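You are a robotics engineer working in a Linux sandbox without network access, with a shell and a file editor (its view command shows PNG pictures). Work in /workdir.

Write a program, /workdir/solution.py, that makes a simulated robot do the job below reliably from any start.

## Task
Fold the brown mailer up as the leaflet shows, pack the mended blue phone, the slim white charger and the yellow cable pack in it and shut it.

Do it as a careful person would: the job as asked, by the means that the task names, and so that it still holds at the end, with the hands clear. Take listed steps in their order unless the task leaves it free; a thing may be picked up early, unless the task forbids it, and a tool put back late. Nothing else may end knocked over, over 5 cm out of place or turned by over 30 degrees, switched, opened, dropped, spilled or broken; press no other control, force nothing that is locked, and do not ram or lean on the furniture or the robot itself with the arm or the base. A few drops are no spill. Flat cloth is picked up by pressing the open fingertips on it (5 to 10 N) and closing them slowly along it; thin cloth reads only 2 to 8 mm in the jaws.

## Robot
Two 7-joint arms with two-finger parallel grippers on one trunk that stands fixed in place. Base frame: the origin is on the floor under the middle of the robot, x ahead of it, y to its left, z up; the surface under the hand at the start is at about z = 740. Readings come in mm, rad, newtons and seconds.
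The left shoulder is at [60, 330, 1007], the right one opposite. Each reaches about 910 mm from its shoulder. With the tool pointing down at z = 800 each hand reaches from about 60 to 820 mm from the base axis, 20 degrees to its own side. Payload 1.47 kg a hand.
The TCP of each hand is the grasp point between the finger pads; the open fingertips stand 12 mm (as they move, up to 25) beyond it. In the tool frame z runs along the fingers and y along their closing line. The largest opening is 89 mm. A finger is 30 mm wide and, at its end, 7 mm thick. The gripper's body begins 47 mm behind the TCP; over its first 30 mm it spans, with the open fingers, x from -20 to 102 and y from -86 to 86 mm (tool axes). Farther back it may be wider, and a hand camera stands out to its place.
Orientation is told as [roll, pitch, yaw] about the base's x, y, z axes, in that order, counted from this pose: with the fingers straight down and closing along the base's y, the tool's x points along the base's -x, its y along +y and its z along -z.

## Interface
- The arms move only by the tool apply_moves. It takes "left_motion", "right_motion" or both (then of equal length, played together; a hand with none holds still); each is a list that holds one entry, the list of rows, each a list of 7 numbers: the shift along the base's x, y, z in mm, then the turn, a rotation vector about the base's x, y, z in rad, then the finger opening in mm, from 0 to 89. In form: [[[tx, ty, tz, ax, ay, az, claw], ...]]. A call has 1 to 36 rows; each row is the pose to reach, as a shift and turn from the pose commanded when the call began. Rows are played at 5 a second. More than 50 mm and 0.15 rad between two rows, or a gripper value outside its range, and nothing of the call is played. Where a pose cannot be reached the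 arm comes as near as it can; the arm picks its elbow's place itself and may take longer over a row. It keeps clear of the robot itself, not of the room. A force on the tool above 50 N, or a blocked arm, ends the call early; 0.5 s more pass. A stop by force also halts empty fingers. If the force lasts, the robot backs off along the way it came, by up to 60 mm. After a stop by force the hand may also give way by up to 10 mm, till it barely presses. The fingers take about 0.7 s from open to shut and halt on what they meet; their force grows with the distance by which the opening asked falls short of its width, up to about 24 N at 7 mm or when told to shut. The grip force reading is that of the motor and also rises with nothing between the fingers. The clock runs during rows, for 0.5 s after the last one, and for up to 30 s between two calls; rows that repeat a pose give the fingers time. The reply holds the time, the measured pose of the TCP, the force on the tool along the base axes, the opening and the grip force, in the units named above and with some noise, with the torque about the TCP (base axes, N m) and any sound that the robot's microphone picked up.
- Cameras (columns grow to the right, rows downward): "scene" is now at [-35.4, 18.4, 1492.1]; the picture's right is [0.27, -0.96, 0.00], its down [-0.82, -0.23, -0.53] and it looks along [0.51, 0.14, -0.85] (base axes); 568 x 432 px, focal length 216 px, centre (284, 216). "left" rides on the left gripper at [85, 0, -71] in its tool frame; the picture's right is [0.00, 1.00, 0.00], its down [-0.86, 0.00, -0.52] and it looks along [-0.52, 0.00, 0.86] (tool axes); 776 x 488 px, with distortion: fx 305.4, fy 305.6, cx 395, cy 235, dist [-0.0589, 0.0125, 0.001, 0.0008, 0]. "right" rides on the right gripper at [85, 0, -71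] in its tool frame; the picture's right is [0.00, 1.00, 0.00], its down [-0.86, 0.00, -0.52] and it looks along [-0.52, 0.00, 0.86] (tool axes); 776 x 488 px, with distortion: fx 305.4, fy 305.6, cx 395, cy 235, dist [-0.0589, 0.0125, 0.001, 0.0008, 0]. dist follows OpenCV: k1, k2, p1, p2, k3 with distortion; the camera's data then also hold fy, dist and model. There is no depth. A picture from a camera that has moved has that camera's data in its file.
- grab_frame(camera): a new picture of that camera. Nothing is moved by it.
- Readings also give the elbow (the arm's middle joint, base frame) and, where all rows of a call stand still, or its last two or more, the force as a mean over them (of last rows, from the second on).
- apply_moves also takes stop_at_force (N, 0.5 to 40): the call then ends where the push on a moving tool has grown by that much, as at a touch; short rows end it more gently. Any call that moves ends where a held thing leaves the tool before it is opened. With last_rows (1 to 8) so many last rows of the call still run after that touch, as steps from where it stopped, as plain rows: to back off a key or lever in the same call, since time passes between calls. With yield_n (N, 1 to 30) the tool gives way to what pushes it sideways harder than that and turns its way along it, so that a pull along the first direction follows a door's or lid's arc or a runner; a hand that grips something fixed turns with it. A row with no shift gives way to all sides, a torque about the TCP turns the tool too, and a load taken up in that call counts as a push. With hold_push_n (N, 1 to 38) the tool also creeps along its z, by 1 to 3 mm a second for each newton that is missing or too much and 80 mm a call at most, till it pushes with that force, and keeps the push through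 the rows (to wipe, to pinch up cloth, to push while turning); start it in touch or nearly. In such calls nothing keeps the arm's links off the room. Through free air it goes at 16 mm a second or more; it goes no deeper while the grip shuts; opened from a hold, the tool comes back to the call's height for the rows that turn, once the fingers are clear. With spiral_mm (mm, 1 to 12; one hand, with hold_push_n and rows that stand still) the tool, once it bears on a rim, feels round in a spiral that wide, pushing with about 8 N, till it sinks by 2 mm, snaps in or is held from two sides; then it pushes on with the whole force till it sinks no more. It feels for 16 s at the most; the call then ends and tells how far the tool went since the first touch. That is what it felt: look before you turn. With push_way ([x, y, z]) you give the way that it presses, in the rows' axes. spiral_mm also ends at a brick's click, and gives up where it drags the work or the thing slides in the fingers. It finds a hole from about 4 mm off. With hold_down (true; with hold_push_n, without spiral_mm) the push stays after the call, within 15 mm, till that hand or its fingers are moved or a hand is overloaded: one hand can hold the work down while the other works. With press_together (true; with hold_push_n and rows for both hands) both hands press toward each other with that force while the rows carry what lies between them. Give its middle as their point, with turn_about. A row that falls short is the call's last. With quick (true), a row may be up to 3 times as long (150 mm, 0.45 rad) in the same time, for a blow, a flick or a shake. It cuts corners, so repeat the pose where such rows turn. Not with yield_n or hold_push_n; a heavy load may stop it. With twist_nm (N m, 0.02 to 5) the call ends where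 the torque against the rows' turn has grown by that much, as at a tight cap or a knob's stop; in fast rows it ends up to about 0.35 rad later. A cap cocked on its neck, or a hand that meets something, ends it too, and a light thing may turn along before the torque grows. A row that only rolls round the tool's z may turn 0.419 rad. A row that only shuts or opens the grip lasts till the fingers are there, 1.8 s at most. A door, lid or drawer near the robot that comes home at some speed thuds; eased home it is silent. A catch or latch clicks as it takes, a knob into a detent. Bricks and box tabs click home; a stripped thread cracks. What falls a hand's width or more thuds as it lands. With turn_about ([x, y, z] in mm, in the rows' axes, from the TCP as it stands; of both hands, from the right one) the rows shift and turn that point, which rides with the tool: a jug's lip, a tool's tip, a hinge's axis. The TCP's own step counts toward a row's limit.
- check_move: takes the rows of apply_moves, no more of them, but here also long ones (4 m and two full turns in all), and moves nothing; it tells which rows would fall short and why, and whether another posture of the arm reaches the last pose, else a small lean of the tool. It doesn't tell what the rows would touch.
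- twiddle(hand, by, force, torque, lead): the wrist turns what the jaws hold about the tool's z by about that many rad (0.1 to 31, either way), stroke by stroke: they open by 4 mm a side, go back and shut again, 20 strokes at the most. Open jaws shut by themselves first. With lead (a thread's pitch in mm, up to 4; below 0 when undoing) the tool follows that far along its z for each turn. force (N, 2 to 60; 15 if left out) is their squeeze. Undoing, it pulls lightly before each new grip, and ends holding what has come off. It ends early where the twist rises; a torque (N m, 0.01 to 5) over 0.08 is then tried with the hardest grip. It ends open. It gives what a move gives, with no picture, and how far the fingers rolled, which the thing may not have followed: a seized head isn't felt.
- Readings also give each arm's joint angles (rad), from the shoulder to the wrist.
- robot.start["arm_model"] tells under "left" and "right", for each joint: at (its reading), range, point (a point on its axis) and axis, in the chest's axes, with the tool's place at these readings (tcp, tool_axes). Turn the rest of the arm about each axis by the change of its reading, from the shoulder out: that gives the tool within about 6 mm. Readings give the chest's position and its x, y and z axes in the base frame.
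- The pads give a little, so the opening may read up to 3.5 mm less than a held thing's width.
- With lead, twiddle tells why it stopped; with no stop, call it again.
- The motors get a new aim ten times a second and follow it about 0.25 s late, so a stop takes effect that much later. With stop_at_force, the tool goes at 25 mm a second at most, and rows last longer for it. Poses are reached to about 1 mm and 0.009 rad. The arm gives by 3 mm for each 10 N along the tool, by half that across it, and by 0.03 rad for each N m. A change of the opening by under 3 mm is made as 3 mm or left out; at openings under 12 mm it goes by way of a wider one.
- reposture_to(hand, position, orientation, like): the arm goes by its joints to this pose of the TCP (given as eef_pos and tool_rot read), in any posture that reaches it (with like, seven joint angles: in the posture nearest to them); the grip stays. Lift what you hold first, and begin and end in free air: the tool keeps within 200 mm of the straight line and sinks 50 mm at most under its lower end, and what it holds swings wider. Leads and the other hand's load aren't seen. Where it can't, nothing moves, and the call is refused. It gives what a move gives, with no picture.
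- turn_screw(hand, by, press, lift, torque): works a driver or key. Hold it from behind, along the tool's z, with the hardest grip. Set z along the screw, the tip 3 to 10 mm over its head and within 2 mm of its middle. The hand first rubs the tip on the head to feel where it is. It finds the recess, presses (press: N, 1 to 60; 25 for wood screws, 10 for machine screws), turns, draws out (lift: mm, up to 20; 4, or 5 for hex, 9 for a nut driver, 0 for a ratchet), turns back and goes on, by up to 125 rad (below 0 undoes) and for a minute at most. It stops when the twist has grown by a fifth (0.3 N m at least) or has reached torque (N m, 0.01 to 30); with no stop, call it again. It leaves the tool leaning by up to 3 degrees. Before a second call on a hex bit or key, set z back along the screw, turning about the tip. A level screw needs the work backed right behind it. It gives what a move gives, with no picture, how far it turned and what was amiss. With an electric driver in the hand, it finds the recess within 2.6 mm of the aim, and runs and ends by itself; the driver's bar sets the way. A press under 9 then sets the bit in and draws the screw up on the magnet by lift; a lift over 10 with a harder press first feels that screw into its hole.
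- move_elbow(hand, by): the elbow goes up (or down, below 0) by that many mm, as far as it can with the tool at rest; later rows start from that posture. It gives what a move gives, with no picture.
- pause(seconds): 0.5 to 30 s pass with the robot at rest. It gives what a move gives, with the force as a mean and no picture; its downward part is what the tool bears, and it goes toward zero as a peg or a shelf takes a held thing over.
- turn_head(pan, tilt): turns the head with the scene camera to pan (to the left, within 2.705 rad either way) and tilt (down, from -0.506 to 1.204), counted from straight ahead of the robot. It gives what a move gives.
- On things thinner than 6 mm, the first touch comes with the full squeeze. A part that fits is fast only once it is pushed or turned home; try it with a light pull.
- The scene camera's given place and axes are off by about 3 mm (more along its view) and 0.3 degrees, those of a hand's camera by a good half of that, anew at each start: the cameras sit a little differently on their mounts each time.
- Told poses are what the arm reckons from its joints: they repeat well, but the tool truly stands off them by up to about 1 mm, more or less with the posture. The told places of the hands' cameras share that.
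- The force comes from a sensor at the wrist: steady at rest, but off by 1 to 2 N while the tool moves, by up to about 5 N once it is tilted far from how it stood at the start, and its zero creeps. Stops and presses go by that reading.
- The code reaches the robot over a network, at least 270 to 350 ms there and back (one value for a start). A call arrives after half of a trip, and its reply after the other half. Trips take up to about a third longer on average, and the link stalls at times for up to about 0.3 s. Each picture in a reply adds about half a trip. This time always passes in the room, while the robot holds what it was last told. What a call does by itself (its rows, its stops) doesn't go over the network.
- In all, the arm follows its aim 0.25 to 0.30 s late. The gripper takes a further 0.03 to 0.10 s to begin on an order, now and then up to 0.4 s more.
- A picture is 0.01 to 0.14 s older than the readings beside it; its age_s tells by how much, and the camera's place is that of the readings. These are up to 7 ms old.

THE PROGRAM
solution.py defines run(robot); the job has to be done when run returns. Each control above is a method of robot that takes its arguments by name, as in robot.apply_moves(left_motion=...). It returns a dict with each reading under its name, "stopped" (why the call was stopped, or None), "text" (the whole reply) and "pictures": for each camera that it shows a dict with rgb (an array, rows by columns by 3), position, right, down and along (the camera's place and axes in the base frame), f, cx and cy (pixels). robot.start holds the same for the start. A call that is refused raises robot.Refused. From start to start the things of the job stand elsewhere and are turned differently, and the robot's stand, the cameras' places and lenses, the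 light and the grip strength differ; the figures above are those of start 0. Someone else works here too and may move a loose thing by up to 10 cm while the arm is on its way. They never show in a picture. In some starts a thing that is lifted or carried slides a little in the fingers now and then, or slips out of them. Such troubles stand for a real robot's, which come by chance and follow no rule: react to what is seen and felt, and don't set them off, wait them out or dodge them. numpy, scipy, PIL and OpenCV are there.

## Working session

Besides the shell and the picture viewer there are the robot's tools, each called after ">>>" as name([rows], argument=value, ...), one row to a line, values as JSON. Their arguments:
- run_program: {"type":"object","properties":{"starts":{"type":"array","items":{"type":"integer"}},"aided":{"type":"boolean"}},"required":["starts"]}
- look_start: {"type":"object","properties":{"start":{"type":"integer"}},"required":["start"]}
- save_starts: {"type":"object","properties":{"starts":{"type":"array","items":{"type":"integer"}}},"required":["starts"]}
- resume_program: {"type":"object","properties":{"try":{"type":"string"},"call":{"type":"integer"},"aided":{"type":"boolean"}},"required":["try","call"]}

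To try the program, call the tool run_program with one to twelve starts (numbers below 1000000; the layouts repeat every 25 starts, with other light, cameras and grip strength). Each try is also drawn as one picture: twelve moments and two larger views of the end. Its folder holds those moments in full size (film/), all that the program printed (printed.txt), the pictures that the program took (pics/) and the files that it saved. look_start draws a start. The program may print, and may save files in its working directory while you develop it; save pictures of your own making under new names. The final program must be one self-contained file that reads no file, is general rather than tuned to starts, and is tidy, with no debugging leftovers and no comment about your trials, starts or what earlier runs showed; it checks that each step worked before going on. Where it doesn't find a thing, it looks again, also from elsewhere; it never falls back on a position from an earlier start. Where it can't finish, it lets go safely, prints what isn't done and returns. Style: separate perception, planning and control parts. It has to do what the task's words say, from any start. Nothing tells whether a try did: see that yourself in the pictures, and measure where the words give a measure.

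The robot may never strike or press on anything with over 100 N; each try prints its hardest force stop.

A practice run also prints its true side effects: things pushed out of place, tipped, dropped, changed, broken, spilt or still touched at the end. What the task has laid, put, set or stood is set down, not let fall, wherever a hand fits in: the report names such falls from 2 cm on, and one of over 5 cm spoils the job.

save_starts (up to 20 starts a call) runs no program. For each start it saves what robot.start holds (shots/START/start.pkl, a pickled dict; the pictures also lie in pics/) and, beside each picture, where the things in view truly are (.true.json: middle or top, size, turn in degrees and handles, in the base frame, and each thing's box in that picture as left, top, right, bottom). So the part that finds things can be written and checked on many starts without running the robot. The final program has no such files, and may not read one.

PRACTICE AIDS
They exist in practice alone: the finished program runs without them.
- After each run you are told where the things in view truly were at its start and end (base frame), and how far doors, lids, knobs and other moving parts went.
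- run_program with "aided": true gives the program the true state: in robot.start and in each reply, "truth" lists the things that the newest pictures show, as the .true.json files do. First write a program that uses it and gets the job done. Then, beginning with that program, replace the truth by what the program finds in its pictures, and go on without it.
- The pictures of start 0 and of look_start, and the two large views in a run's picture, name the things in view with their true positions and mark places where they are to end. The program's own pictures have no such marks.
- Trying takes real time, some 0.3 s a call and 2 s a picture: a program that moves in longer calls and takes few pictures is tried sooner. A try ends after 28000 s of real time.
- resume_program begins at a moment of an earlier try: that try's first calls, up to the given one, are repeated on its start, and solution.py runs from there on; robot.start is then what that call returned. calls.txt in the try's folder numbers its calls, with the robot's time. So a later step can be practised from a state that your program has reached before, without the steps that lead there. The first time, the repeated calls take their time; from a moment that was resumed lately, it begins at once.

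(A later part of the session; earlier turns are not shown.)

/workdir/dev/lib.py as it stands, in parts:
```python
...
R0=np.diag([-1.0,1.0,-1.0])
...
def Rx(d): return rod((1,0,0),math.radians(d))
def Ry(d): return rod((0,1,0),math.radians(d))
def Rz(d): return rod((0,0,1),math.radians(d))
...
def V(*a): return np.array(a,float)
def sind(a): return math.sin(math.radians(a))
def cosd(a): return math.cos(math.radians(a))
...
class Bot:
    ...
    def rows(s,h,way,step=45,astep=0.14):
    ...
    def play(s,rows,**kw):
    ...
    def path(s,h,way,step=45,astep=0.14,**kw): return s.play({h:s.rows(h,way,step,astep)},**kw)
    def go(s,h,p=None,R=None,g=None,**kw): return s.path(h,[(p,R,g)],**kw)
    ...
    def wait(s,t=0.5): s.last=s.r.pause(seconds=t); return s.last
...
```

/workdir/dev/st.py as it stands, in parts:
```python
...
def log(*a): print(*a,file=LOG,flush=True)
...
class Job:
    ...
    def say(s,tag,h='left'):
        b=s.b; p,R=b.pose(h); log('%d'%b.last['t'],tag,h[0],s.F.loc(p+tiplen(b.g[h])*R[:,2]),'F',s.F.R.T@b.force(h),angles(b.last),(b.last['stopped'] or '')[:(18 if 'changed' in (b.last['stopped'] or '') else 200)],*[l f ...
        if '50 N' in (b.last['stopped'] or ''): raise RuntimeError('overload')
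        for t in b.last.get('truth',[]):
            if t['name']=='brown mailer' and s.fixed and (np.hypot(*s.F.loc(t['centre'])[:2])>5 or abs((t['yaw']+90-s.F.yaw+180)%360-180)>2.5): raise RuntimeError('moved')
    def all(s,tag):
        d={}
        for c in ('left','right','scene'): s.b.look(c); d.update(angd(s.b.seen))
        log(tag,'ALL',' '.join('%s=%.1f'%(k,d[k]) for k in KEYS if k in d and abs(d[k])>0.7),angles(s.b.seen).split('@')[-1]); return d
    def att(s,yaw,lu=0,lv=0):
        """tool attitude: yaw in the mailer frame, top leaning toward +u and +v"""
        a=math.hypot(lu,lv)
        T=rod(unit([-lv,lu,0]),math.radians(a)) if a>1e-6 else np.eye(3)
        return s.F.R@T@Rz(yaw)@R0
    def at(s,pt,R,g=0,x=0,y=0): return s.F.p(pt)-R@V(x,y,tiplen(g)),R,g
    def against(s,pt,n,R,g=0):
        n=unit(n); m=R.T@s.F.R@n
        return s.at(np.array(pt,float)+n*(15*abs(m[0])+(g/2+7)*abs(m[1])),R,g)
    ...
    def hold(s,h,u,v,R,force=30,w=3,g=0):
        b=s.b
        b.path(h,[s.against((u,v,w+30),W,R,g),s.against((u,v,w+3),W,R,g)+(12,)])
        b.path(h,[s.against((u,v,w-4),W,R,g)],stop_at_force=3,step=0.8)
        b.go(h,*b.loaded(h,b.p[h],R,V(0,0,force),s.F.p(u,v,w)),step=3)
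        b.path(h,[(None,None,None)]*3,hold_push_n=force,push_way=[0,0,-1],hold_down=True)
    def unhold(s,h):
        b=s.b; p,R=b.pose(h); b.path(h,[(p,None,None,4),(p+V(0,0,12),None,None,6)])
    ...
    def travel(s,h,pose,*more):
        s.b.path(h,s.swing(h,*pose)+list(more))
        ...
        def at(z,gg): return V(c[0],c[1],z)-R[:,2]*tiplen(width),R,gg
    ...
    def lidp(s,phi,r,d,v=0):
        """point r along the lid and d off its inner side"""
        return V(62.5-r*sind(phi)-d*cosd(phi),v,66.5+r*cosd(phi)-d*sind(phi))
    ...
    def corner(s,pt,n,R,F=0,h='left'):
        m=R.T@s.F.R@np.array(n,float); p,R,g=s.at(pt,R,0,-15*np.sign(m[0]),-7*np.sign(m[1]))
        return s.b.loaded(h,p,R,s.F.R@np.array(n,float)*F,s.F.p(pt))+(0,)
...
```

View /workdir/runs/058_start0/film.png

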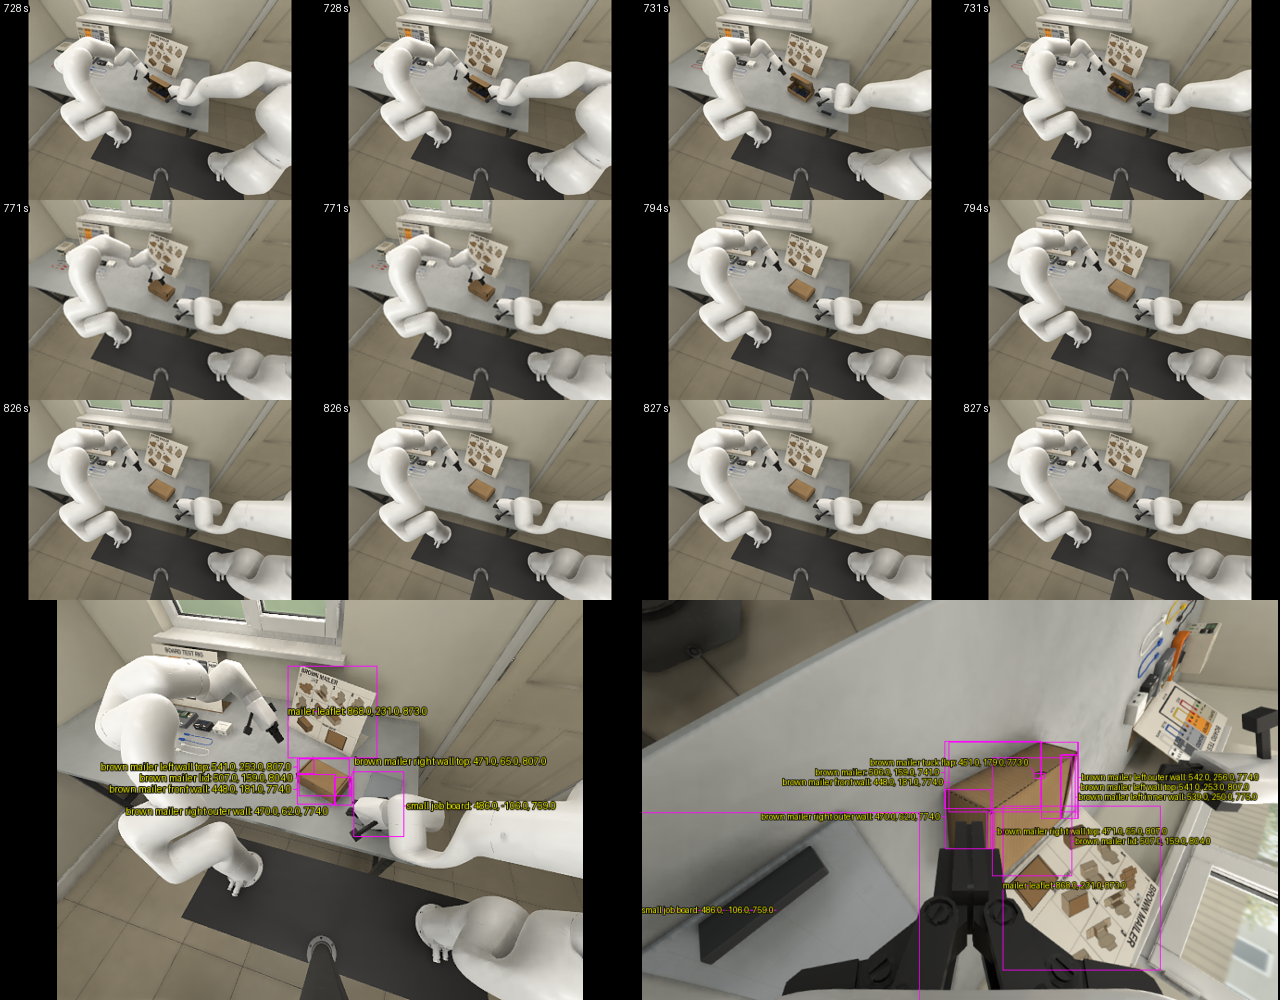

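```bash
cd /workdir; sed -n 240,256p runs/051_start0/calls.txt; grep -n "packed\|touch" runs/051_start0/log.txt | cut -c1-80; cat >> dev/st.py <<'EOF'
    def rim_hold(s,h,side,u=-35):
        R=s.F.R@Rz(side*45)@s.F.R.T@s.att(0,0,45*side); s.rimR=R
        d=V(-1,side,0)/2**.5; u,v=V(u,side*100,0)[:2]-d[:2]*5
        s.travel(h,s.at((u-50,v+side*70,150),R),s.at((u-10,v+side*10,115),R)); s.hold(h,u,v,R,25,68); s.say('rim',h)
    def rim_leave(s,h,side,u=-35):
        b=s.b; s.unhold(h); b.path(h,[s.at((u-25,side*130,95),b.R[h])+(15,),s.at((u-60,side*200,130),b.R[h])])
    def wing(s,h,side,r=58):
        b=s.b; R=s.att(0,0,55*side)
        def tip(a,phi,rho=43):
            pt=s.lidp(phi,r,rho*sind(a)-1.5*cosd(a),side*(92+rho*cosd(a)+1.5*sind(a)))
            return s.corner(pt,(1 if a<=90 else -1,side,0),R)
        def free(d,v): return s.corner(s.lidp(0,r,d,side*v),(1,side,0),R)
        s.travel(h,free(-25,230)); b.path(h,[free(-25,135),tip(0,0)+(8,)]); s.say('behind wing',h)
        for a,phi in ((20,6),(40,9),(60,7),(80,3)):
            b.go(h,*tip(a,phi),step=5); s.say(a,h)
        b.path(h,[free(55,95)],step=5); s.say(90,h)
        for a,phi in ((110,-3),(130,-8),(145,-11),(155,-12)):
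            b.go(h,*tip(a,phi),step=5); s.say(a,h)
        b.wait(3)
        b.path(h,[tip(140,-6),tip(120,0),tip(95,0),free(60,130),free(60,200)+(30,)],step=10); s.say('wing',h)
    def flap_pinch(s,h,side):
        b=s.b; R1=s.F.R@Rx(-45*side)@Rz(270 if side>0 else 90)@R0
        def pose(psi,g,d=36,back=0,phi=0):
            R=s.F.R@Ry(-psi-phi)@s.F.R.T@R1
            p,R,_=s.at(s.lidp(phi,119.6+d*cosd(psi),d*sind(psi),side*35),R,3)
            return p-R[:,2]*back,R,g
        s.travel(h,s.at((-20,side*220,260),b.R[h])); s.travel(h,pose(0,70,back=90),pose(0,70)+(15,)); s.say('at flap',h)
        b.path(h,[(None,None,0)]+[(None,None,None)]*2); s.say('pinched',h); log(b.last[h+'_finger_gap'])
        for seq in ((10,20,30),(40,50,60),(70,80,90),(100,)):
            b.path(h,[pose(a,0) for a in seq],step=8); s.say(seq[-1],h)
        b.path(h,[pose(a,0) for a in (85,70,55)]+[(None,None,30),(None,None,None),pose(55,30,back=70)],step=15); s.say('flap',h)
        s.travel(h,s.at((60,side*230,200),s.att(0,0,40*side),0))
    def shut4(s):
        b=s.b; RL=s.att(0,0,40); RR=s.att(0,0,-45)
        def flap(phi,a,r,F=0): return s.corner(s.lidp(phi,119.6,0,-5)+V(-r*sind(a)+1.5*cosd(a),0,r*cosd(a)+1.5*sind(a)),(cosd(a),0,sind(a)),RR,F,'right') if a>=91 and a<179 else s.corner(s.lidp(phi,119.6,0,-5)+V(-r*sind(a)+1.5*cosd(a),0,r*cosd(a)+1.5*sind(a)),(-1,0,0.01),RR,F,'right')
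        def wedge(phi,r=45,off=0,F=4): return s.corner(s.lidp(phi,r,-1.5-off,0),(cosd(phi),0,max(0.01,sind(phi))),RL,F)
        b.path('left',[s.at((130,130,175),RL),wedge(-8,90,15,0)])
        for phi,r in ((8,90),(14,90),(20,90),(26,88),(33,80),(40,62),(46,45)):
            b.go('left',*wedge(phi,r,0,200/r),step=4); s.say(phi)
        s.rim_leave('right',-1)
        b.path('left',[wedge(54)],step=2); s.say('wedge')
        s.travel('right',s.at((-130,-160,170),RR),flap(52,80,50),flap(52,100,50)+(8,)); s.say('flap touch','right')
        for a,r in ((115,50),(130,48),(145,44),(160,40),(172,37)):
            b.go('right',*flap(54,a,r,(a-100)/16),step=4); s.say(a,'right'); s.say(a)
        for phi,r in ((59,36),(63,34),(67,31),(71,28)):
            b.play({'left':b.rows('left',[wedge(phi,F=6)],2),'right':b.rows('right',[flap(phi,176,r,4.5)],3)}); s.say(phi); s.say(phi,'right')
        b.path('right',[s.at((-110,-30,95),RR)+(8,),s.at((-110,-200,130),RR)]); s.say('flap in','right')
        b.path('left',[wedge(80)],step=2); s.say(80)
        b.path('left',[wedge(80,45,20,0),s.at((-42,0,125),RL),s.against((-42,0,100),W,RL)],step=15); s.say('above')
        b.path('left',[s.against((-42,0,66),W,RL)],step=3); s.say('down')
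        b.path('left',[(None,None,None)]*8,hold_push_n=10,push_way=[0,0,-1]); s.say('pressed shut')
        b.wait(2); s.unhold('left'); b.path('left',[s.at((-20,200,170),RL)]); s.say('clear'); b.wait(30); s.all('end')
EOF
cat > dev/x.py <<'EOF'
def run(robot):
    s=Job(robot); b=s.b; b.g={'left':0,'right':0}; s.fixed=False
    s.all('start')
    s.rim_hold('left',1); s.wing('right',-1); s.rim_leave('left',1)
    s.rim_hold('right',-1); s.wing('left',1); s.all('wings')
    s.flap_pinch('left',1); s.all('flap'); s.shut4()
EOF
./mk
```

```text
240 626.3 s apply_moves
241 628.7 s apply_moves
242 630.1 s apply_moves
243 633.5 s apply_moves
244 633.9 s grab_frame
245 635.5 s apply_moves
246 635.9 s grab_frame
247 636.3 s grab_frame
248 636.9 s grab_frame
249 637.3 s grab_frame
250 642.1 s apply_moves
251 650.2 s apply_moves
252 654.2 s apply_moves
253 655.6 s apply_moves
254 657.5 s apply_moves
255 659.4 s apply_moves
256 661.0 s apply_moves
10:593 packed r [ -25.4 -200.6  116.4] F [-0.4 -0.2  0. ] fw=89.2 bw=89.1 rbe=89
18:614 packed r [ -21.3 -201.   116. ] F [ 0.   0.4 -0.2] fw=89.2 bw=89.2 rbe=89
26:633 packed r [ -37.2 -199.5  116.4] F [-0.6  0.1  0. ] fw=89.2 bw=89.1 rbe=89
27:packed ALL fw=89.2 bw=89.1 rfe=89.5 rbe=89.5 row=89.6 rwt=81.7 riw=97.6 lid=-
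28:654 touch r [ 64.7  -3.5 244.9] F [-0.6 -0.1  0.2] bw=89.1 rbe=89.5 lwt=82.1 
```

>>> resume_program(try="051_start0", call=245, aided=true)

```text
start 0: the program ran to its end; ended at 846 s after 91 calls; force stops 0; side effects: none; picture: runs/059_start0/film.png
truly, at the start (base frame, mm): brown mailer middle [423.0, 274.0, 741.0], turned -108.0 degrees; mended blue phone middle [585.0, -119.0, 754.0], turned 172.0 degrees; brown mailer inside top [427.0, 273.0, 743.0], turned -108.0 degrees; slim white charger middle [491.0, -106.0, 754.0], turned 172.0 degrees; yellow cable pack middle [406.0, -95.0, 754.0], turned 82.0 degrees; small job board middle [486.0, -106.0, 759.0], turned 82.0 degrees; brown mailer back wall middle [513.0, 246.0, 741.0], turned to -0.0 degrees (shut 90.0, open 0.0); brown mailer lid middle [601.0, 218.0, 741.0], turned to -0.0 degrees (shut 90.0, open 0.0); brown mailer right back ear middle [474.0, 125.0, 741.0], turned to 0.0 degrees (shut 90.0, open 0.0); brown mailer left back ear middle [550.0, 368.0, 741.0], turned to 0.0 degrees (shut 90.0, open 0.0); brown mailer right outer wall middle [383.0, 144.0, 741.0], turned to 0.0 degrees (shut 90.0, open 0.0); brown mailer left outer wall middle [464.0, 404.0, 741.0], turned to 0.0 degrees (shut 90.0, open 0.0); brown mailer front wall middle [334.0, 302.0, 741.0], turned to 0.0 degrees (shut 90.0, open 0.0); brown mailer right inner wall middle [361.0, 77.0, 741.0], turned to 0.0 degrees (shut 90.0, open 0.0); brown mailer right lid wing middle [567.0, 107.0, 741.0], turned to 0.0 degrees (shut 90.0, open 0.0); brown mailer left lid wing middle [637.0, 329.0, 741.0], turned to 0.0 degrees (shut 90.0, open 0.0)
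truly, at the end (base frame, mm): brown mailer middle [413.0, 202.0, 741.0], turned -104.0 degrees; mended blue phone middle [408.0, 198.0, 768.0], turned 166.0 degrees; yellow cable pack middle [426.0, 236.0, 751.0], turned 165.0 degrees; brown mailer right lid wing middle [387.0, 115.0, 824.0], turned to 93.3 degrees (shut 90.0, open 0.0); brown mailer right wall top middle [388.0, 105.0, 807.0], turned to 89.9 degrees (shut 90.0, open 0.0); brown mailer right outer wall middle [387.0, 101.0, 774.0], turned to 89.6 degrees (shut 90.0, open 0.0); brown mailer left lid wing middle [432.0, 290.0, 824.0], turned to 95.1 degrees (shut 90.0, open 0.0); brown mailer left wall top middle [437.0, 299.0, 807.0], turned to 89.3 degrees (shut 90.0, open 0.0); brown mailer tuck flap middle [352.0, 217.0, 867.0], turned to 58.9 degrees (shut 90.0, open 0.0); brown mailer left outer wall middle [438.0, 302.0, 774.0], turned to 89.6 degrees (shut 90.0, open 0.0); brown mailer left inner wall middle [436.0, 295.0, 775.0], turned to 90.0 degrees (shut 90.0, open 0.0); brown mailer lid middle [424.0, 199.0, 843.0], turned to 51.9 degrees (shut 90.0, open 0.0); brown mailer front wall middle [353.0, 217.0, 774.0], turned to 90.1 degrees (shut 90.0, open 0.0); brown mailer back wall middle [472.0, 187.0, 774.0], turned to 91.2 degrees (shut 90.0, open 0.0); small job board middle [486.0, -106.0, 759.0], turned 82.0 degrees; mailer leaflet middle [868.0, 231.0, 873.0], turned -111.0 degrees
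truly, parts that move: brown mailer back wall turns from 90 (shut) to 0 (open) degrees: -0 at the start, -0 to 91.2 on the way, 91.2 at the end; brown mailer lid turns from 90 (shut) to 0 (open) degrees: -0 at the start, -3.7 to 85 on the way, 51.9 at the end; brown mailer right back ear turns from 90 (shut) to 0 (open) degrees: 0 at the start, 0 to 90 on the way, 89.8 at the end; brown mailer left back ear turns from 90 (shut) to 0 (open) degrees: 0 at the start, 0 to 0 on the way, 0 at the end; brown mailer right outer wall turns from 90 (shut) to 0 (open) degrees: 0 at the start, 0 to 90.4 on the way, 89.6 at the end; brown mailer left outer wall turns from 90 (shut) to 0 (open) degrees: 0 at the start, 0 to 90.4 on the way, 89.6 at the end; brown mailer front wall turns from 90 (shut) to 0 (open) degrees: 0 at the start, 0 to 90.1 on the way, 90.1 at the end; brown mailer right inner wall turns from 90 (shut) to 0 (open) degrees: 0 at the start, 0 to 97.6 on the way, 89.5 at the end
!! 700.7 f reach, approached as far as the arm can: row 8 (row 8: the arm is stretched; short by 16.0 mm and 0.052 rad)
!! 778.6 far as the arm can: row 12 (row 12: joint 7 at its end (1 is at the shoulder); short by 10.0 mm and 0.017 rad)
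```

```bash
cd /workdir; ./ll 059; cat runs/059_start0/printed.txt
```

```text
start ALL lid=-1.5 llw=0.8 rlw=1.1 484,174,741 y-24 t0
647 rim l [-31.8  96.7  69.7] F [-3.5 -0.8 27.7] lid=-1.5 llw=0.8 rlw=1.1 @484,174,741 y-24 t0 
659 behind wing r [  79.1 -139.7  119.5] F [ 1.9  4.7 -0.2] lid=-0.9 llw=0.8 rlw=1.1 @484,174,741 y-24 t0 
661 20 r [  58.5 -138.   118. ] F [ 3.7  3.5 -0.5] llw=0.8 rlw=13.3 @483,174,742 y-24 t0 
662 40 r [  42.5 -130.9  114.9] F [3.6 2.9 0.1] llw=0.8 rlw=34.4 @483,174,741 y-25 t0 
664 60 r [  34.3 -120.4  114.3] F [ 2.8  2.5 -0.3] llw=0.8 rlw=53.3 @483,174,742 y-25 t0 
665 80 r [  31.7 -105.5  117.7] F [ 2.   2.3 -0.4] llw=0.8 rlw=74.9 @483,174,743 y-25 t1 
667 90 r [  22.8 -100.5  119.1] F [ 3.   2.9 -0.7] llw=0.8 rlw=83.3 @483,174,743 y-25 t1 
669 110 r [  9.6 -83.4 121. ] F [ 2.   2.4 -0.5] lid=2.8 llw=0.8 rlw=109.4 @483,174,744 y-25 t1 
670 130 r [ 21.4 -70.4 122.7] F [ 0.9  2.7 -0.5] llw=0.8 rlw=134.8 @483,174,744 y-25 t1 
672 145 r [ 33.2 -62.2 123. ] F [ 0.6  3.1 -1. ] lid=-2.8 llw=0.8 rlw=152.2 @484,174,743 y-24 t1 
673 155 r [ 40.1 -58.3 122.3] F [ 0.5  3.6 -0.9] lid=-3.7 llw=0.8 rlw=162.2 @484,174,742 y-24 t0 
680 wing r [  16.7 -204.8  119.3] F [ 1.6  4.7 -0.5] lid=-1.3 llw=0.8 rlw=93.5 @484,174,741 y-24 t0 
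697 rim r [-32.2 -96.   69.7] F [ 1.1  4.6 23.4] lid=-1.3 rlw=93.5 @484,174,741 y-24 t0 
703 behind wing l [ 79.7 137.9 118.1] F [-1.  -0.2  0.2] llw=1.0 rlw=93.5 @484,174,741 y-24 t0 
705 20 l [ 59.  136.9 117.4] F [ 0.2 -0.1  0.2] llw=12.5 rlw=93.5 @483,175,742 y-24 t0 
707 40 l [ 43.1 130.4 114.2] F [0.6 1.4 0.9] llw=33.1 rlw=93.5 @483,175,741 y-23 t0 
708 60 l [ 34.3 119.1 114. ] F [-0.4  1.8  0.4] llw=54.7 rlw=93.5 @483,175,742 y-23 t0 
710 80 l [ 32.8 104.9 117. ] F [-1.   1.5  0.2] llw=76.2 rlw=93.5 @483,175,742 y-23 t1 
711 90 l [ 22.3  98.4 118.3] F [-0.3  1.  -0.1] llw=86.9 rlw=93.4 @483,175,742 y-23 t0 
713 110 l [  9.9  82.5 120.8] F [-0.8  2.1 -0.2] lid=2.3 llw=112.8 rlw=93.4 @483,175,743 y-23 t1 
715 130 l [ 21.8  68.7 122.8] F [-1.6  1.2 -0.3] lid=-1.5 llw=138.9 rlw=93.4 @483,175,743 y-24 t1 
716 145 l [ 33.2  61.4 122.7] F [-2.2  0.8 -0.1] lid=-3.0 llw=154.9 rlw=93.4 @483,175,742 y-24 t0 
717 155 l [ 40.2  57.  121.6] F [-2.6  0.7  0. ] lid=-3.6 llw=164.7 rlw=93.4 @483,175,741 y-24 t0 
725 wing l [ 17.7 203.5 118.6] F [-1.2 -0.7  0.1] lid=-1.4 llw=95.4 rlw=93.4 @484,175,741 y-24 t0 
wings ALL lid=-1.4 llw=95.4 rlw=93.4 484,175,741 y-24 t0
733 at flap l [ 62.6  38.4 225.9] F [-1.1 -0.6  0.5] lid=-1.4 llw=95.4 rlw=93.4 @484,175,741 y-24 t0 
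735 pinched l [ 62.7  34.4 222.6] F [-1.1 -0.9  0.9] llw=95.4 rlw=93.4 @484,175,741 y-24 t0 
3.2
737 30 l [ 43.2  34.2 217.8] F [-2.2 -0.7  2.3] lid=1.5 llw=95.3 rlw=93.4 tf=28.6 @484,175,741 y-24 t0 
739 60 l [ 31.3  34.2 204.6] F [-2.7 -1.   1.3] lid=1.0 llw=95.3 rlw=93.4 tf=59.4 @484,175,741 y-24 t0 
741 90 l [ 26.4  33.8 186.3] F [-2.5  0.4  1.3] lid=1.1 llw=95.3 rlw=93.4 tf=89.6 @484,175,741 y-24 t0 
743 100 l [ 26.7  33.8 180.3] F [-3.  -0.9 -0.7] lid=1.2 llw=95.3 rlw=93.4 tf=99.4 @484,175,741 y-24 t0 
746 flap l [ -7.1  83.9 234.8] F [-1.2  0.3 -0.3] llw=95.3 rlw=93.4 tf=50.1 @484,175,741 y-24 t0 
flap ALL llw=95.3 rlw=93.4 tf=50.1 484,175,741 y-24 t0
759 8 l [ 66.   -5.5 159.9] F [-0.1 -0.6 -0.1] lid=7.6 llw=95.2 rlw=93.3 tf=50.1 @484,175,741 y-24 t0 
760 14 l [ 56.8  -5.6 158.3] F [ 0.3 -0.4  0.5] lid=11.8 llw=95.2 rlw=93.3 tf=50.1 @484,175,741 y-24 t0 
762 20 l [ 48.   -5.4 156.2] F [ 1.2 -0.2  1.5] lid=16.6 llw=95.2 rlw=93.3 tf=50.1 @484,175,741 y-24 t0 
763 26 l [ 39.3  -5.2 150.9] F [ 1.4 -0.6  2.1] lid=22.9 llw=95.2 rlw=93.3 tf=50.1 @484,175,741 y-24 t0 
765 33 l [ 34.3  -5.6 138.8] F [ 0.9 -0.5  3.4] lid=29.9 llw=95.2 rlw=93.3 tf=50.1 @484,175,741 y-24 t0 
767 40 l [ 37.3  -5.4 119.6] F [ 0.5 -0.6  4. ] lid=36.7 llw=95.2 rlw=93.3 tf=50.0 @484,175,741 y-24 t0 
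769 46 l [ 44.   -5.6 103.1] F [ 0.6 -0.2  4.5] lid=42.3 llw=95.2 rlw=93.6 tf=50.0 @484,175,741 y-24 t0 
774 wedge l [41.5 -5.8 98.7] F [ 1.3 -0.9  5.3] lid=42.5 llw=95.2 rlw=93.4 tf=49.8 @478,177,741 y-24 t0 
778 flap touch r [-98.3  -7.5 152.9] F [-0.8  2.4 -0.5] lid=35.9 llw=95.2 rlw=93.4 tf=60.2 @472,179,741 y-24 t0  right hand out of reach, approached as far as the arm can: row 12 (row 12: joint 7 at its end (1 is at the shoulder); short by 10.0 mm and 0.017 rad)
781 115 r [-93.9  -0.5 121.8] F [-1.1  2.3  0.6] lid=34.8 llw=95.2 rlw=93.4 tf=73.4 @472,179,741 y-24 t0 
781 115 l [42.  -4.9 98.2] F [1.7 0.2 5. ] lid=34.8 llw=95.2 rlw=93.4 tf=73.4 @472,179,741 y-24 t0 
783 130 r [-86.6  -0.4 112.3] F [-1.7  3.4  0.2] lid=33.4 llw=95.2 rlw=93.4 tf=86.6 @472,179,741 y-24 t0 
783 130 l [42.6 -5.  98.7] F [ 3.2 -0.2  4.4] lid=33.4 llw=95.2 rlw=93.4 tf=86.6 @472,179,741 y-24 t0 
784 145 r [-74.7  -0.9 105.8] F [-2.6  3.8  0. ] lid=30.6 llw=95.2 rlw=93.4 tf=101.5 @472,179,741 y-23 t0 
784 145 l [43.4 -5.  99.6] F [ 5.  -0.6  5.5] lid=30.6 llw=95.2 rlw=93.4 tf=101.5 @472,179,741 y-23 t0 
786 160 r [-64.2  -0.9 105.8] F [-5.4  1.4  2.5] lid=26.8 llw=95.2 rlw=93.4 tf=110.3 @471,180,741 y-23 t0 
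786 160 l [ 45.1  -4.8 100.7] F [ 8.4 -0.7  6. ] lid=26.8 llw=95.2 rlw=93.4 tf=110.3 @471,180,741 y-23 t0 
787 172 r [-56.1  -1.  108.4] F [-6.5  1.9  4.2] lid=22.9 llw=95.2 rlw=93.4 tf=115.7 @470,180,741 y-23 t0 
787 172 l [ 46.6  -4.5 101.6] F [10.8 -0.8  7. ] lid=22.9 llw=95.2 rlw=93.4 tf=115.7 @470,180,741 y-23 t0 
789 59 l [ 44.5  -4.3 101. ] F [10.3 -0.2 13.8] lid=26.0 llw=95.2 rlw=93.4 tf=115.0 @470,180,741 y-23 t0 
789 59 r [-59.9  -0.6 103.8] F [-9.3  0.4  8.4] lid=26.0 llw=95.2 rlw=93.4 tf=115.0 @470,180,741 y-23 t0 
790 63 l [42.9 -4.4 99.4] F [ 9.7 -0.4 17.3] lid=29.2 llw=95.2 rlw=93.4 tf=112.6 @470,180,741 y-23 t0 
790 63 r [-65.   -0.6  99.9] F [-10.6  -0.7   9.7] lid=29.2 llw=95.2 rlw=93.4 tf=112.6 @470,180,741 y-23 t0 
791 67 l [42.2 -4.2 98.2] F [10.1 -0.6 18.9] lid=32.4 llw=95.1 rlw=93.4 tf=110.5 @470,180,742 y-23 t0 
791 67 r [-69.   -0.4  96.1] F [-12.4  -1.5  10.6] lid=32.4 llw=95.1 rlw=93.4 tf=110.5 @470,180,742 y-23 t0 
793 71 l [41.9 -4.4 96.1] F [10.8 -0.7 21.2] lid=37.5 llw=95.1 rlw=93.4 tf=107.3 @470,180,742 y-23 t0 
793 71 r [-73.3  -0.4  91.4] F [-13.5  -2.2  10.3] lid=37.5 llw=95.1 rlw=93.4 tf=107.3 @470,180,742 y-23 t0 
797 flap in r [-109.2 -199.5  131.2] F [ 1.4  3.3 -0.2] lid=47.8 llw=95.1 rlw=93.3 tf=65.3 @464,179,741 y-19 t0 
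798 80 l [33.1 -5.  81.9] F [-0.4  0.   9.4] lid=59.9 llw=95.1 rlw=93.3 tf=65.2 @464,179,741 y-19 t0 
801 above l [-42.7  -0.2 104.4] F [-0.4 -0.2  2.3] lid=49.0 llw=95.1 rlw=93.3 tf=65.0 @412,202,741 y-14 t0 
804 down l [-43.3  -0.2  72.5] F [-2.8 -1.3  8.3] lid=84.6 llw=95.1 rlw=93.3 tf=60.5 @412,202,741 y-14 t0 
807 pressed shut l [-43.3  -0.2  72.3] F [-3.1 -1.2 10.4] lid=85.0 llw=95.1 rlw=93.3 tf=58.9 @413,202,741 y-14 t0 
813 clear l [-20.  199.4 169.8] F [-0.8 -0.8 -0.1] lid=51.9 llw=95.1 rlw=93.3 tf=58.9 @413,202,741 y-14 t0 
end ALL lid=51.9 llw=95.1 rlw=93.3 tf=58.9 413,202,741 y-14 t0
!! 700.7 f reach, approached as far as the arm can: row 8 (row 8: the arm is stretched; short by 16.0 mm and 0.052 rad)
!! 778.6 far as the arm can: row 12 (row 12: joint 7 at its end (1 is at the shoulder); short by 10.0 mm and 0.017 rad)
```

```bash
cd /workdir; grep -n "grab_frame" runs/059_start0/calls.txt | tail -14; cat >> dev/st.py <<'EOF'
    def rim_hold(s,h,side,u=-35):
        R=s.att(270 if side>0 else 90,-35,10*side); v=side*112
        s.travel(h,s.at((u-40,v+side*70,150),R),s.at((u-10,v,115),R)); s.hold(h,u+5,v,R,25,66); s.say('rim',h)
    def shut5(s):
        b=s.b; h='left'
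        def cap(B,lean,g): return s.at(B-V(cosd(lean),0,sind(lean))*g/2,s.att(270,-lean),g)
        def back(phi,r): return s.lidp(phi,r,-1.5)
        def both(phi,psi,d,r):
            A=s.lidp(phi,119.6+d*cosd(psi)+1.5*sind(psi),d*sind(psi)-1.5*cosd(psi)); e=back(phi,r)-A
            return cap(back(phi,r),math.degrees(math.atan2(e[2],e[0])),np.linalg.norm(e))
        s.travel(h,cap(back(-6,175),-20,86),cap(back(-6,97),-20,86)+(15,)); s.say('cap')
        for seq in ((5,15,25),(35,45,53)):
            b.path(h,[cap(back(phi,95),-20,86) for phi in seq],step=6); s.say(seq[-1])
        b.path(h,[cap(back(53,92),-20,66)]+[(None,None,None)]); s.say('narrowed')
        for q in ((53,52,44,90),(53,70,44,85),(53,88,44,80),(53,104,43,75),(54,118,42,72),(59,118,41,72),(64,114,39,72),(69,109,35,72)):
            b.path(h,[both(*q)],step=3); s.say(q); log(b.last[h+'_finger_gap'])
        b.path(h,[cap(back(70,72),8,72),(None,None,None)],step=3); s.say('opened')
        s.rim_leave('right',-1)
        b.path(h,[cap(back(phi,74),8,72) for phi in (78,86)],step=3); s.say(86)
        R=s.att(270)
        b.path(h,[cap(back(86,74)+W*45,8,72),s.at((-42,0,110),R),(None,None,None),(None,None,None)],step=15); s.say('above')
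        b.path(h,[s.at((-42,0,66),R)],step=3); s.say('down')
        b.path(h,[(None,None,None)]*8,hold_push_n=10,push_way=[0,0,-1]); s.say('pressed shut')
        b.wait(2); s.unhold('left'); b.path('left',[s.at((-42,0,130),R),s.at((-20,200,170),R)]); s.say('clear'); b.wait(30); s.all('end')
EOF
cat > dev/x.py <<'EOF'
def run(robot):
    s=Job(robot); b=s.b; b.g={'left':0,'right':0}; s.fixed=False
    s.rim_leave('right',-1); s.rim_hold('right',-1)
    s.flap_pinch('left',1); s.all('flap'); s.shut5()
EOF
./mk
```

```text
244:244 633.9 s grab_frame
246:246 635.9 s grab_frame
247:247 636.4 s grab_frame
248:248 636.9 s grab_frame
249:249 637.3 s grab_frame
289:289 725.6 s grab_frame
290:290 726.1 s grab_frame
291:291 726.6 s grab_frame
301:301 752.7 s grab_frame
302:302 753.3 s grab_frame
303:303 753.8 s grab_frame
334:334 844.4 s grab_frame
335:335 844.9 s grab_frame
336:336 845.3 s grab_frame
```

>>> resume_program(try="059_start0", call=288, aided=true)

```text
start 0: the program ran to its end; ended at 854 s after 46 calls; force stops 0; side effects: none; picture: runs/060_start0/film.png
truly, at the start (base frame, mm): brown mailer middle [423.0, 274.0, 741.0], turned -108.0 degrees; mended blue phone middle [585.0, -119.0, 754.0], turned 172.0 degrees; brown mailer inside top [427.0, 273.0, 743.0], turned -108.0 degrees; slim white charger middle [491.0, -106.0, 754.0], turned 172.0 degrees; yellow cable pack middle [406.0, -95.0, 754.0], turned 82.0 degrees; small job board middle [486.0, -106.0, 759.0], turned 82.0 degrees; brown mailer back wall middle [513.0, 246.0, 741.0], turned to -0.0 degrees (shut 90.0, open 0.0); brown mailer lid middle [601.0, 218.0, 741.0], turned to -0.0 degrees (shut 90.0, open 0.0); brown mailer right back ear middle [474.0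, 125.0, 741.0], turned to 0.0 degrees (shut 90.0, open 0.0); brown mailer left back ear middle [550.0, 368.0, 741.0], turned to 0.0 degrees (shut 90.0, open 0.0); brown mailer right outer wall middle [383.0, 144.0, 741.0], turned to 0.0 degrees (shut 90.0, open 0.0); brown mailer left outer wall middle [464.0, 404.0, 741.0], turned to 0.0 degrees (shut 90.0, open 0.0); brown mailer front wall middle [334.0, 302.0, 741.0], turned to 0.0 degrees (shut 90.0, open 0.0); brown mailer right inner wall middle [361.0, 77.0, 741.0], turned to 0.0 degrees (shut 90.0, open 0.0); brown mailer right lid wing middle [567.0, 107.0, 741.0], turned to 0.0 degrees (shut 90.0, open 0.0); brown mailer left lid wing middle [637.0, 329.0, 741.0], turned to 0.0 degrees (shut 90.0, open 0.0)
truly, at the end (base frame, mm): mended blue phone middle [479.0, 177.0, 768.0], turned 156.0 degrees; brown mailer left lid wing middle [524.0, 256.0, 821.0], turned to 95.1 degrees (shut 90.0, open 0.0); brown mailer left wall top middle [531.0, 264.0, 807.0], turned to 89.2 degrees (shut 90.0, open 0.0); brown mailer right lid wing middle [451.0, 91.0, 821.0], turned to 93.3 degrees (shut 90.0, open 0.0); brown mailer right wall top middle [450.0, 81.0, 807.0], turned to 89.0 degrees (shut 90.0, open 0.0); brown mailer left outer wall middle [533.0, 267.0, 774.0], turned to 89.6 degrees (shut 90.0, open 0.0); brown mailer right outer wall middle [449.0, 78.0, 774.0], turned to 89.6 degrees (shut 90.0, open 0.0); brown mailer left inner wall middle [530.0, 261.0, 775.0], turned to 90.2 degrees (shut 90.0, open 0.0); brown mailer tuck flap middle [430.0, 199.0, 865.0], turned to 53.6 degrees (shut 90.0, open 0.0); brown mailer lid middle [500.0, 168.0, 841.0], turned to 54.2 degrees (shut 90.0, open 0.0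); brown mailer front wall middle [435.0, 197.0, 774.0], turned to 91.0 degrees (shut 90.0, open 0.0); small job board middle [486.0, -106.0, 759.0], turned 82.0 degrees; brown mailer back wall middle [546.0, 148.0, 774.0], turned to 91.2 degrees (shut 90.0, open 0.0); mailer leaflet middle [868.0, 231.0, 873.0], turned -111.0 degrees
truly, parts that move: brown mailer back wall turns from 90 (shut) to 0 (open) degrees: -0 at the start, -0 to 91.2 on the way, 91.2 at the end; brown mailer lid turns from 90 (shut) to 0 (open) degrees: -0 at the start, -3.7 to 87.6 on the way, 54.2 at the end; brown mailer right back ear turns from 90 (shut) to 0 (open) degrees: 0 at the start, 0 to 90 on the way, 89.6 at the end; brown mailer left back ear turns from 90 (shut) to 0 (open) degrees: 0 at the start, 0 to 0 on the way, 0 at the end; brown mailer right outer wall turns from 90 (shut) to 0 (open) degrees: 0 at the start, 0 to 90.4 on the way, 89.6 at the end; brown mailer left outer wall turns from 90 (shut) to 0 (open) degrees: 0 at the start, 0 to 90.4 on the way, 89.6 at the end; brown mailer front wall turns from 90 (shut) to 0 (open) degrees: 0 at the start, 0 to 91.2 on the way, 91 at the end; brown mailer right inner wall turns from 90 (shut) to 0 (open) degrees: 0 at the start, 0 to 97.6 on the way, 90.4 at the end
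!! 792.6 proached as far as the arm can: row 2 (row 2: the arm would meet the other arm; short by 4.0 mm and 0.035 rad)
!! 793.9 proached as far as the arm can: row 2 (row 2: the arm would meet the other arm; short by 5.0 mm and 0.035 rad)
!! 795.1 proached as far as the arm can: row 2 (row 2: the arm would meet the other arm; short by 6.0 mm and 0.017 rad)
```

```bash
cd /workdir; ./ll 060; cat runs/060_start0/printed.txt
```

```text
744 rim r [ -30.1 -110.2   67.1] F [ 0.5  1.9 25.7] llw=95.4 rlw=93.4 @484,175,741 y-24 t0 
751 at flap l [ 62.7  39.1 226.5] F [-1.1 -0.9 -0.3] lid=-1.3 llw=95.3 rlw=93.4 @484,175,741 y-24 t0 
753 pinched l [ 62.8  35.  222.6] F [-0.9 -0.3  0.1] llw=95.3 rlw=93.4 @484,175,741 y-24 t0 
2.7
755 30 l [ 43.8  34.9 218.1] F [-2.3  0.4  0. ] lid=1.5 llw=95.3 rlw=93.4 tf=28.4 @484,175,742 y-24 t0 
757 60 l [ 31.   34.8 204.7] F [-2.1 -1.3 -0.5] lid=1.5 llw=95.3 rlw=93.4 tf=58.7 @484,175,741 y-24 t0 
759 90 l [ 26.   34.7 186.7] F [-3.2  0.5 -1. ] lid=1.4 llw=95.3 rlw=93.4 tf=89.0 @484,175,741 y-24 t0 
760 100 l [ 26.9  34.4 180.2] F [-2.8 -1.4 -1.1] lid=1.3 llw=95.3 rlw=93.4 tf=99.0 @484,174,741 y-24 t0 
764 flap l [ -7.2  83.4 236. ] F [-1.3  0.1 -0.5] llw=95.3 rlw=93.4 tf=49.9 @484,175,741 y-24 t0 
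flap ALL llw=95.3 rlw=93.4 tf=49.9 484,175,741 y-24 t0
776 cap l [ 33.5   0.6 177.3] F [-0.5 -0.2  0.1] llw=95.3 rlw=93.4 tf=49.9 @484,175,741 y-24 t0 
779 25 l [-16.3   0.2 168.2] F [ 1.4 -0.8  1.8] lid=21.6 llw=95.3 rlw=93.4 tf=49.7 @484,175,741 y-24 t0 
782 53 l [-51.9   0.2 140.6] F [ 1.  -0.3  1.6] lid=49.8 llw=95.3 rlw=93.4 tf=49.7 @484,175,741 y-24 t0 
783 narrowed l [-41.3   0.3 133.6] F [-0.4 -0.5  2. ] lid=51.2 llw=95.3 rlw=93.4 tf=49.3 @484,175,741 y-24 t0 
785 (53, 52, 44, 90) l [-43.1  -0.  124.6] F [-0.1 -1.2  1.3] lid=51.3 llw=95.3 rlw=93.4 tf=54.5 @484,175,741 y-24 t0 
66.8
786 (53, 70, 44, 85) l [-37.6  -0.1 117.1] F [-1.1 -1.   1.2] lid=51.5 llw=95.3 rlw=93.4 tf=71.4 @484,175,741 y-24 t0 
66.5
788 (53, 88, 44, 80) l [-31.7   0.1 110.1] F [-2.6 -1.4  1.6] lid=52.0 llw=95.3 rlw=93.4 tf=88.7 @484,175,741 y-24 t0 
62.1
790 (53, 104, 43, 75) l [-24.6   0.3 105.9] F [-3.3 -1.1  2.1] lid=52.9 llw=95.3 rlw=93.4 tf=102.8 @484,175,741 y-24 t0 
56.8
791 (54, 118, 42, 72) l [-19.2   0.3 103.1] F [-3.4 -0.7  2.9] lid=53.6 llw=95.3 rlw=93.4 tf=115.8 @484,175,741 y-24 t0 
48.8
792 (59, 118, 41, 72) l [-18.9   1.4 103.2] F [-2.5 -2.   1.9] lid=53.2 llw=95.3 rlw=93.4 tf=116.6 @484,175,741 y-24 t0  left hand out of reach, approached as far as the arm can: row 2 (row 2: the arm would meet the other arm; short by 4.0 mm and 0.035 rad) the right w
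49.1
793 (64, 114, 39, 72) l [-17.8   1.9 103.5] F [-3.1 -1.1  1.8] lid=53.0 llw=95.3 rlw=93.4 tf=117.9 @484,175,741 y-24 t0  left hand out of reach, approached as far as the arm can: row 2 (row 2: the arm would meet the other arm; short by 5.0 mm and 0.035 rad) the right w
48.8
795 (69, 109, 35, 72) l [-17.7   1.8 103.8] F [-3.  -0.1  1.7] lid=52.9 llw=95.3 rlw=93.4 tf=118.0 @484,175,741 y-24 t0  left hand out of reach, approached as far as the arm can: row 2 (row 2: the arm would meet the other arm; short by 6.0 mm and 0.017 rad) the right w
48.8
798 opened l [-41.   -1.8  85.8] F [-0.2  0.6  2.2] lid=69.2 llw=95.2 rlw=93.4 tf=68.1 @484,175,741 y-24 t0  the left forearm leant on something, up to 16 N
805 86 l [-46.6  -0.1  68.2] F [0.2 1.2 3.9] lid=84.2 llw=95.2 rlw=93.3 tf=63.4 @484,175,741 y-24 t0 
808 above l [-43.3   0.8 108.6] F [-0.2 -0.3  0.7] lid=69.4 llw=95.2 rlw=93.3 tf=67.1 @490,173,741 y-24 t0 
812 down l [-41.1  -0.5  71.1] F [-8.7 -0.2 20.4] lid=87.6 llw=95.2 rlw=93.3 tf=37.0 @490,173,741 y-24 t0 
814 pressed shut l [-41.6  -0.5  71.2] F [-3.5  0.1 10.5] lid=87.2 llw=95.2 rlw=93.3 tf=40.2 @490,173,741 y-24 t0 
821 clear l [-19.9 200.9 170.2] F [ 0.2 -0.2  0.2] lid=54.2 llw=95.1 rlw=93.3 tf=53.6 @491,173,741 y-24 t0 
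end ALL lid=54.2 llw=95.1 rlw=93.3 tf=53.6 lid=54.2 llw=95.1 rlw=93.3 tf=53.6 
!! 792.6 proached as far as the arm can: row 2 (row 2: the arm would meet the other arm; short by 4.0 mm and 0.035 rad)
!! 793.9 proached as far as the arm can: row 2 (row 2: the arm would meet the other arm; short by 5.0 mm and 0.035 rad)
!! 795.1 proached as far as the arm can: row 2 (row 2: the arm would meet the other arm; short by 6.0 mm and 0.017 rad)
```

```bash
cd /workdir; python3 - <<'EOF'
s=open('dev/st.py').read()
s=s.replace("R=s.att(270 if side>0 else 90,-35,10*side); v=side*112","R=s.att(270 if side>0 else 90,0,20*side); v=side*112")
s=s.replace("s.hold(h,u+5,v,R,25,66); s.say('rim',h)","s.hold(h,u+5,v,R,25,60); s.say('rim',h)")
open('dev/st.py','w').write(s)
EOF
./mk
```

```text
(no output)
```

>>> resume_program(try="059_start0", call=288, aided=true)

```text
start 0: the program ran to its end; ended at 854 s after 46 calls; force stops 0; side effects: mailer lid is still touched; mailer flap is still touched; picture: runs/061_start0/film.png
truly, at the start (base frame, mm): brown mailer middle [423.0, 274.0, 741.0], turned -108.0 degrees; mended blue phone middle [585.0, -119.0, 754.0], turned 172.0 degrees; brown mailer inside top [427.0, 273.0, 743.0], turned -108.0 degrees; slim white charger middle [491.0, -106.0, 754.0], turned 172.0 degrees; yellow cable pack middle [406.0, -95.0, 754.0], turned 82.0 degrees; small job board middle [486.0, -106.0, 759.0], turned 82.0 degrees; brown mailer back wall middle [513.0, 246.0, 741.0], turned to -0.0 degrees (shut 90.0, open 0.0); brown mailer lid middle [601.0, 218.0, 741.0], turned to -0.0 degrees (shut 90.0, open 0.0); brown mailer right back ear middle [474.0, 125.0, 741.0], turned to 0.0 degrees (shut 90.0, open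 0.0); brown mailer left back ear middle [550.0, 368.0, 741.0], turned to 0.0 degrees (shut 90.0, open 0.0); brown mailer right outer wall middle [383.0, 144.0, 741.0], turned to 0.0 degrees (shut 90.0, open 0.0); brown mailer left outer wall middle [464.0, 404.0, 741.0], turned to 0.0 degrees (shut 90.0, open 0.0); brown mailer front wall middle [334.0, 302.0, 741.0], turned to 0.0 degrees (shut 90.0, open 0.0); brown mailer right inner wall middle [361.0, 77.0, 741.0], turned to 0.0 degrees (shut 90.0, open 0.0); brown mailer right lid wing middle [567.0, 107.0, 741.0], turned to 0.0 degrees (shut 90.0, open 0.0); brown mailer left lid wing middle [637.0, 329.0, 741.0], turned to 0.0 degrees (shut 90.0, open 0.0)
truly, at the end (base frame, mm): brown mailer middle [504.0, 386.0, 797.0], turned -114.0 degrees; mended blue phone middle [533.0, 368.0, 822.0], turned 156.0 degrees; brown mailer inside top [508.0, 384.0, 798.0], turned -114.0 degrees; slim white charger middle [521.0, 349.0, 806.0], turned -114.0 degrees; yellow cable pack middle [533.0, 414.0, 806.0], turned 156.0 degrees; brown mailer lid middle [565.0, 359.0, 920.0], turned to 0.7 degrees (shut 90.0, open 0.0); brown mailer tuck flap middle [542.0, 369.0, 971.0], turned to 109.0 degrees (shut 90.0, open 0.0); brown mailer left lid wing middle [580.0, 450.0, 922.0], turned to 95.0 degrees (shut 90.0, open 0.0); brown mailer right lid wing middle [506.0, 285.0, 921.0], turned to 93.1 degrees (shut 90.0, open 0.0); brown mailer back wall middle [562.0, 360.0, 828.0], turned to 88.7 degrees (shut 90.0, open 0.0); brown mailer left wall top middle [546.0, 477.0, 862.0], turned to 89.1 degrees (shut 90.0, open 0.0); brown mailer right wall top middle [465.0, 293.0, 862.0], turned to 88.7 degrees (shut 90.0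, open 0.0); brown mailer front wall middle [449.0, 410.0, 831.0], turned to 90.6 degrees (shut 90.0, open 0.0); brown mailer left inner wall middle [544.0, 474.0, 830.0], turned to 90.3 degrees (shut 90.0, open 0.0); brown mailer left outer wall middle [547.0, 480.0, 830.0], turned to 89.6 degrees (shut 90.0, open 0.0); brown mailer right outer wall middle [463.0, 291.0, 829.0], turned to 89.6 degrees (shut 90.0, open 0.0)
truly, parts that move: brown mailer back wall turns from 90 (shut) to 0 (open) degrees: -0 at the start, -0 to 91.2 on the way, 88.7 at the end; brown mailer lid turns from 90 (shut) to 0 (open) degrees: -0 at the start, -1.4 to 67 on the way, 0.7 at the end; brown mailer right back ear turns from 90 (shut) to 0 (open) degrees: 0 at the start, 0 to 89.9 on the way, 89.6 at the end; brown mailer left back ear turns from 90 (shut) to 0 (open) degrees: 0 at the start, 0 to 0 on the way, 0 at the end; brown mailer right outer wall turns from 90 (shut) to 0 (open) degrees: 0 at the start, 0 to 90.3 on the way, 89.6 at the end; brown mailer left outer wall turns from 90 (shut) to 0 (open) degrees: 0 at the start, 0 to 89.6 on the way, 89.6 at the end; brown mailer front wall turns from 90 (shut) to 0 (open) degrees: 0 at the start, 0 to 91.2 on the way, 90.6 at the end; brown mailer right inner wall turns from 90 (shut) to 0 (open) degrees: 0 at the start, 0 to 90.7 on the way, 90.7 at the end
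!! 734.4 r as the arm can: row 17 (row 17: joint 3, 5 at its end (1 is at the shoulder); short by 4.0 mm and 0.122 rad)
!! 735.5 ar as the arm can: row 1 (row 1: joint 3, 5 at its end (1 is at the shoulder); short by 10.0 mm and 0.052 rad)
!! 742.0 r as the arm can: row 28 (row 28: joint 3, 5 at its end (1 is at the shoulder); short by 3.0 mm and 0.035 rad)
!! 743.2  far as the arm can: row 2 (row 2: joint 3, 5 at its end (1 is at the shoulder); short by 3.0 mm and 0.07 rad)
```

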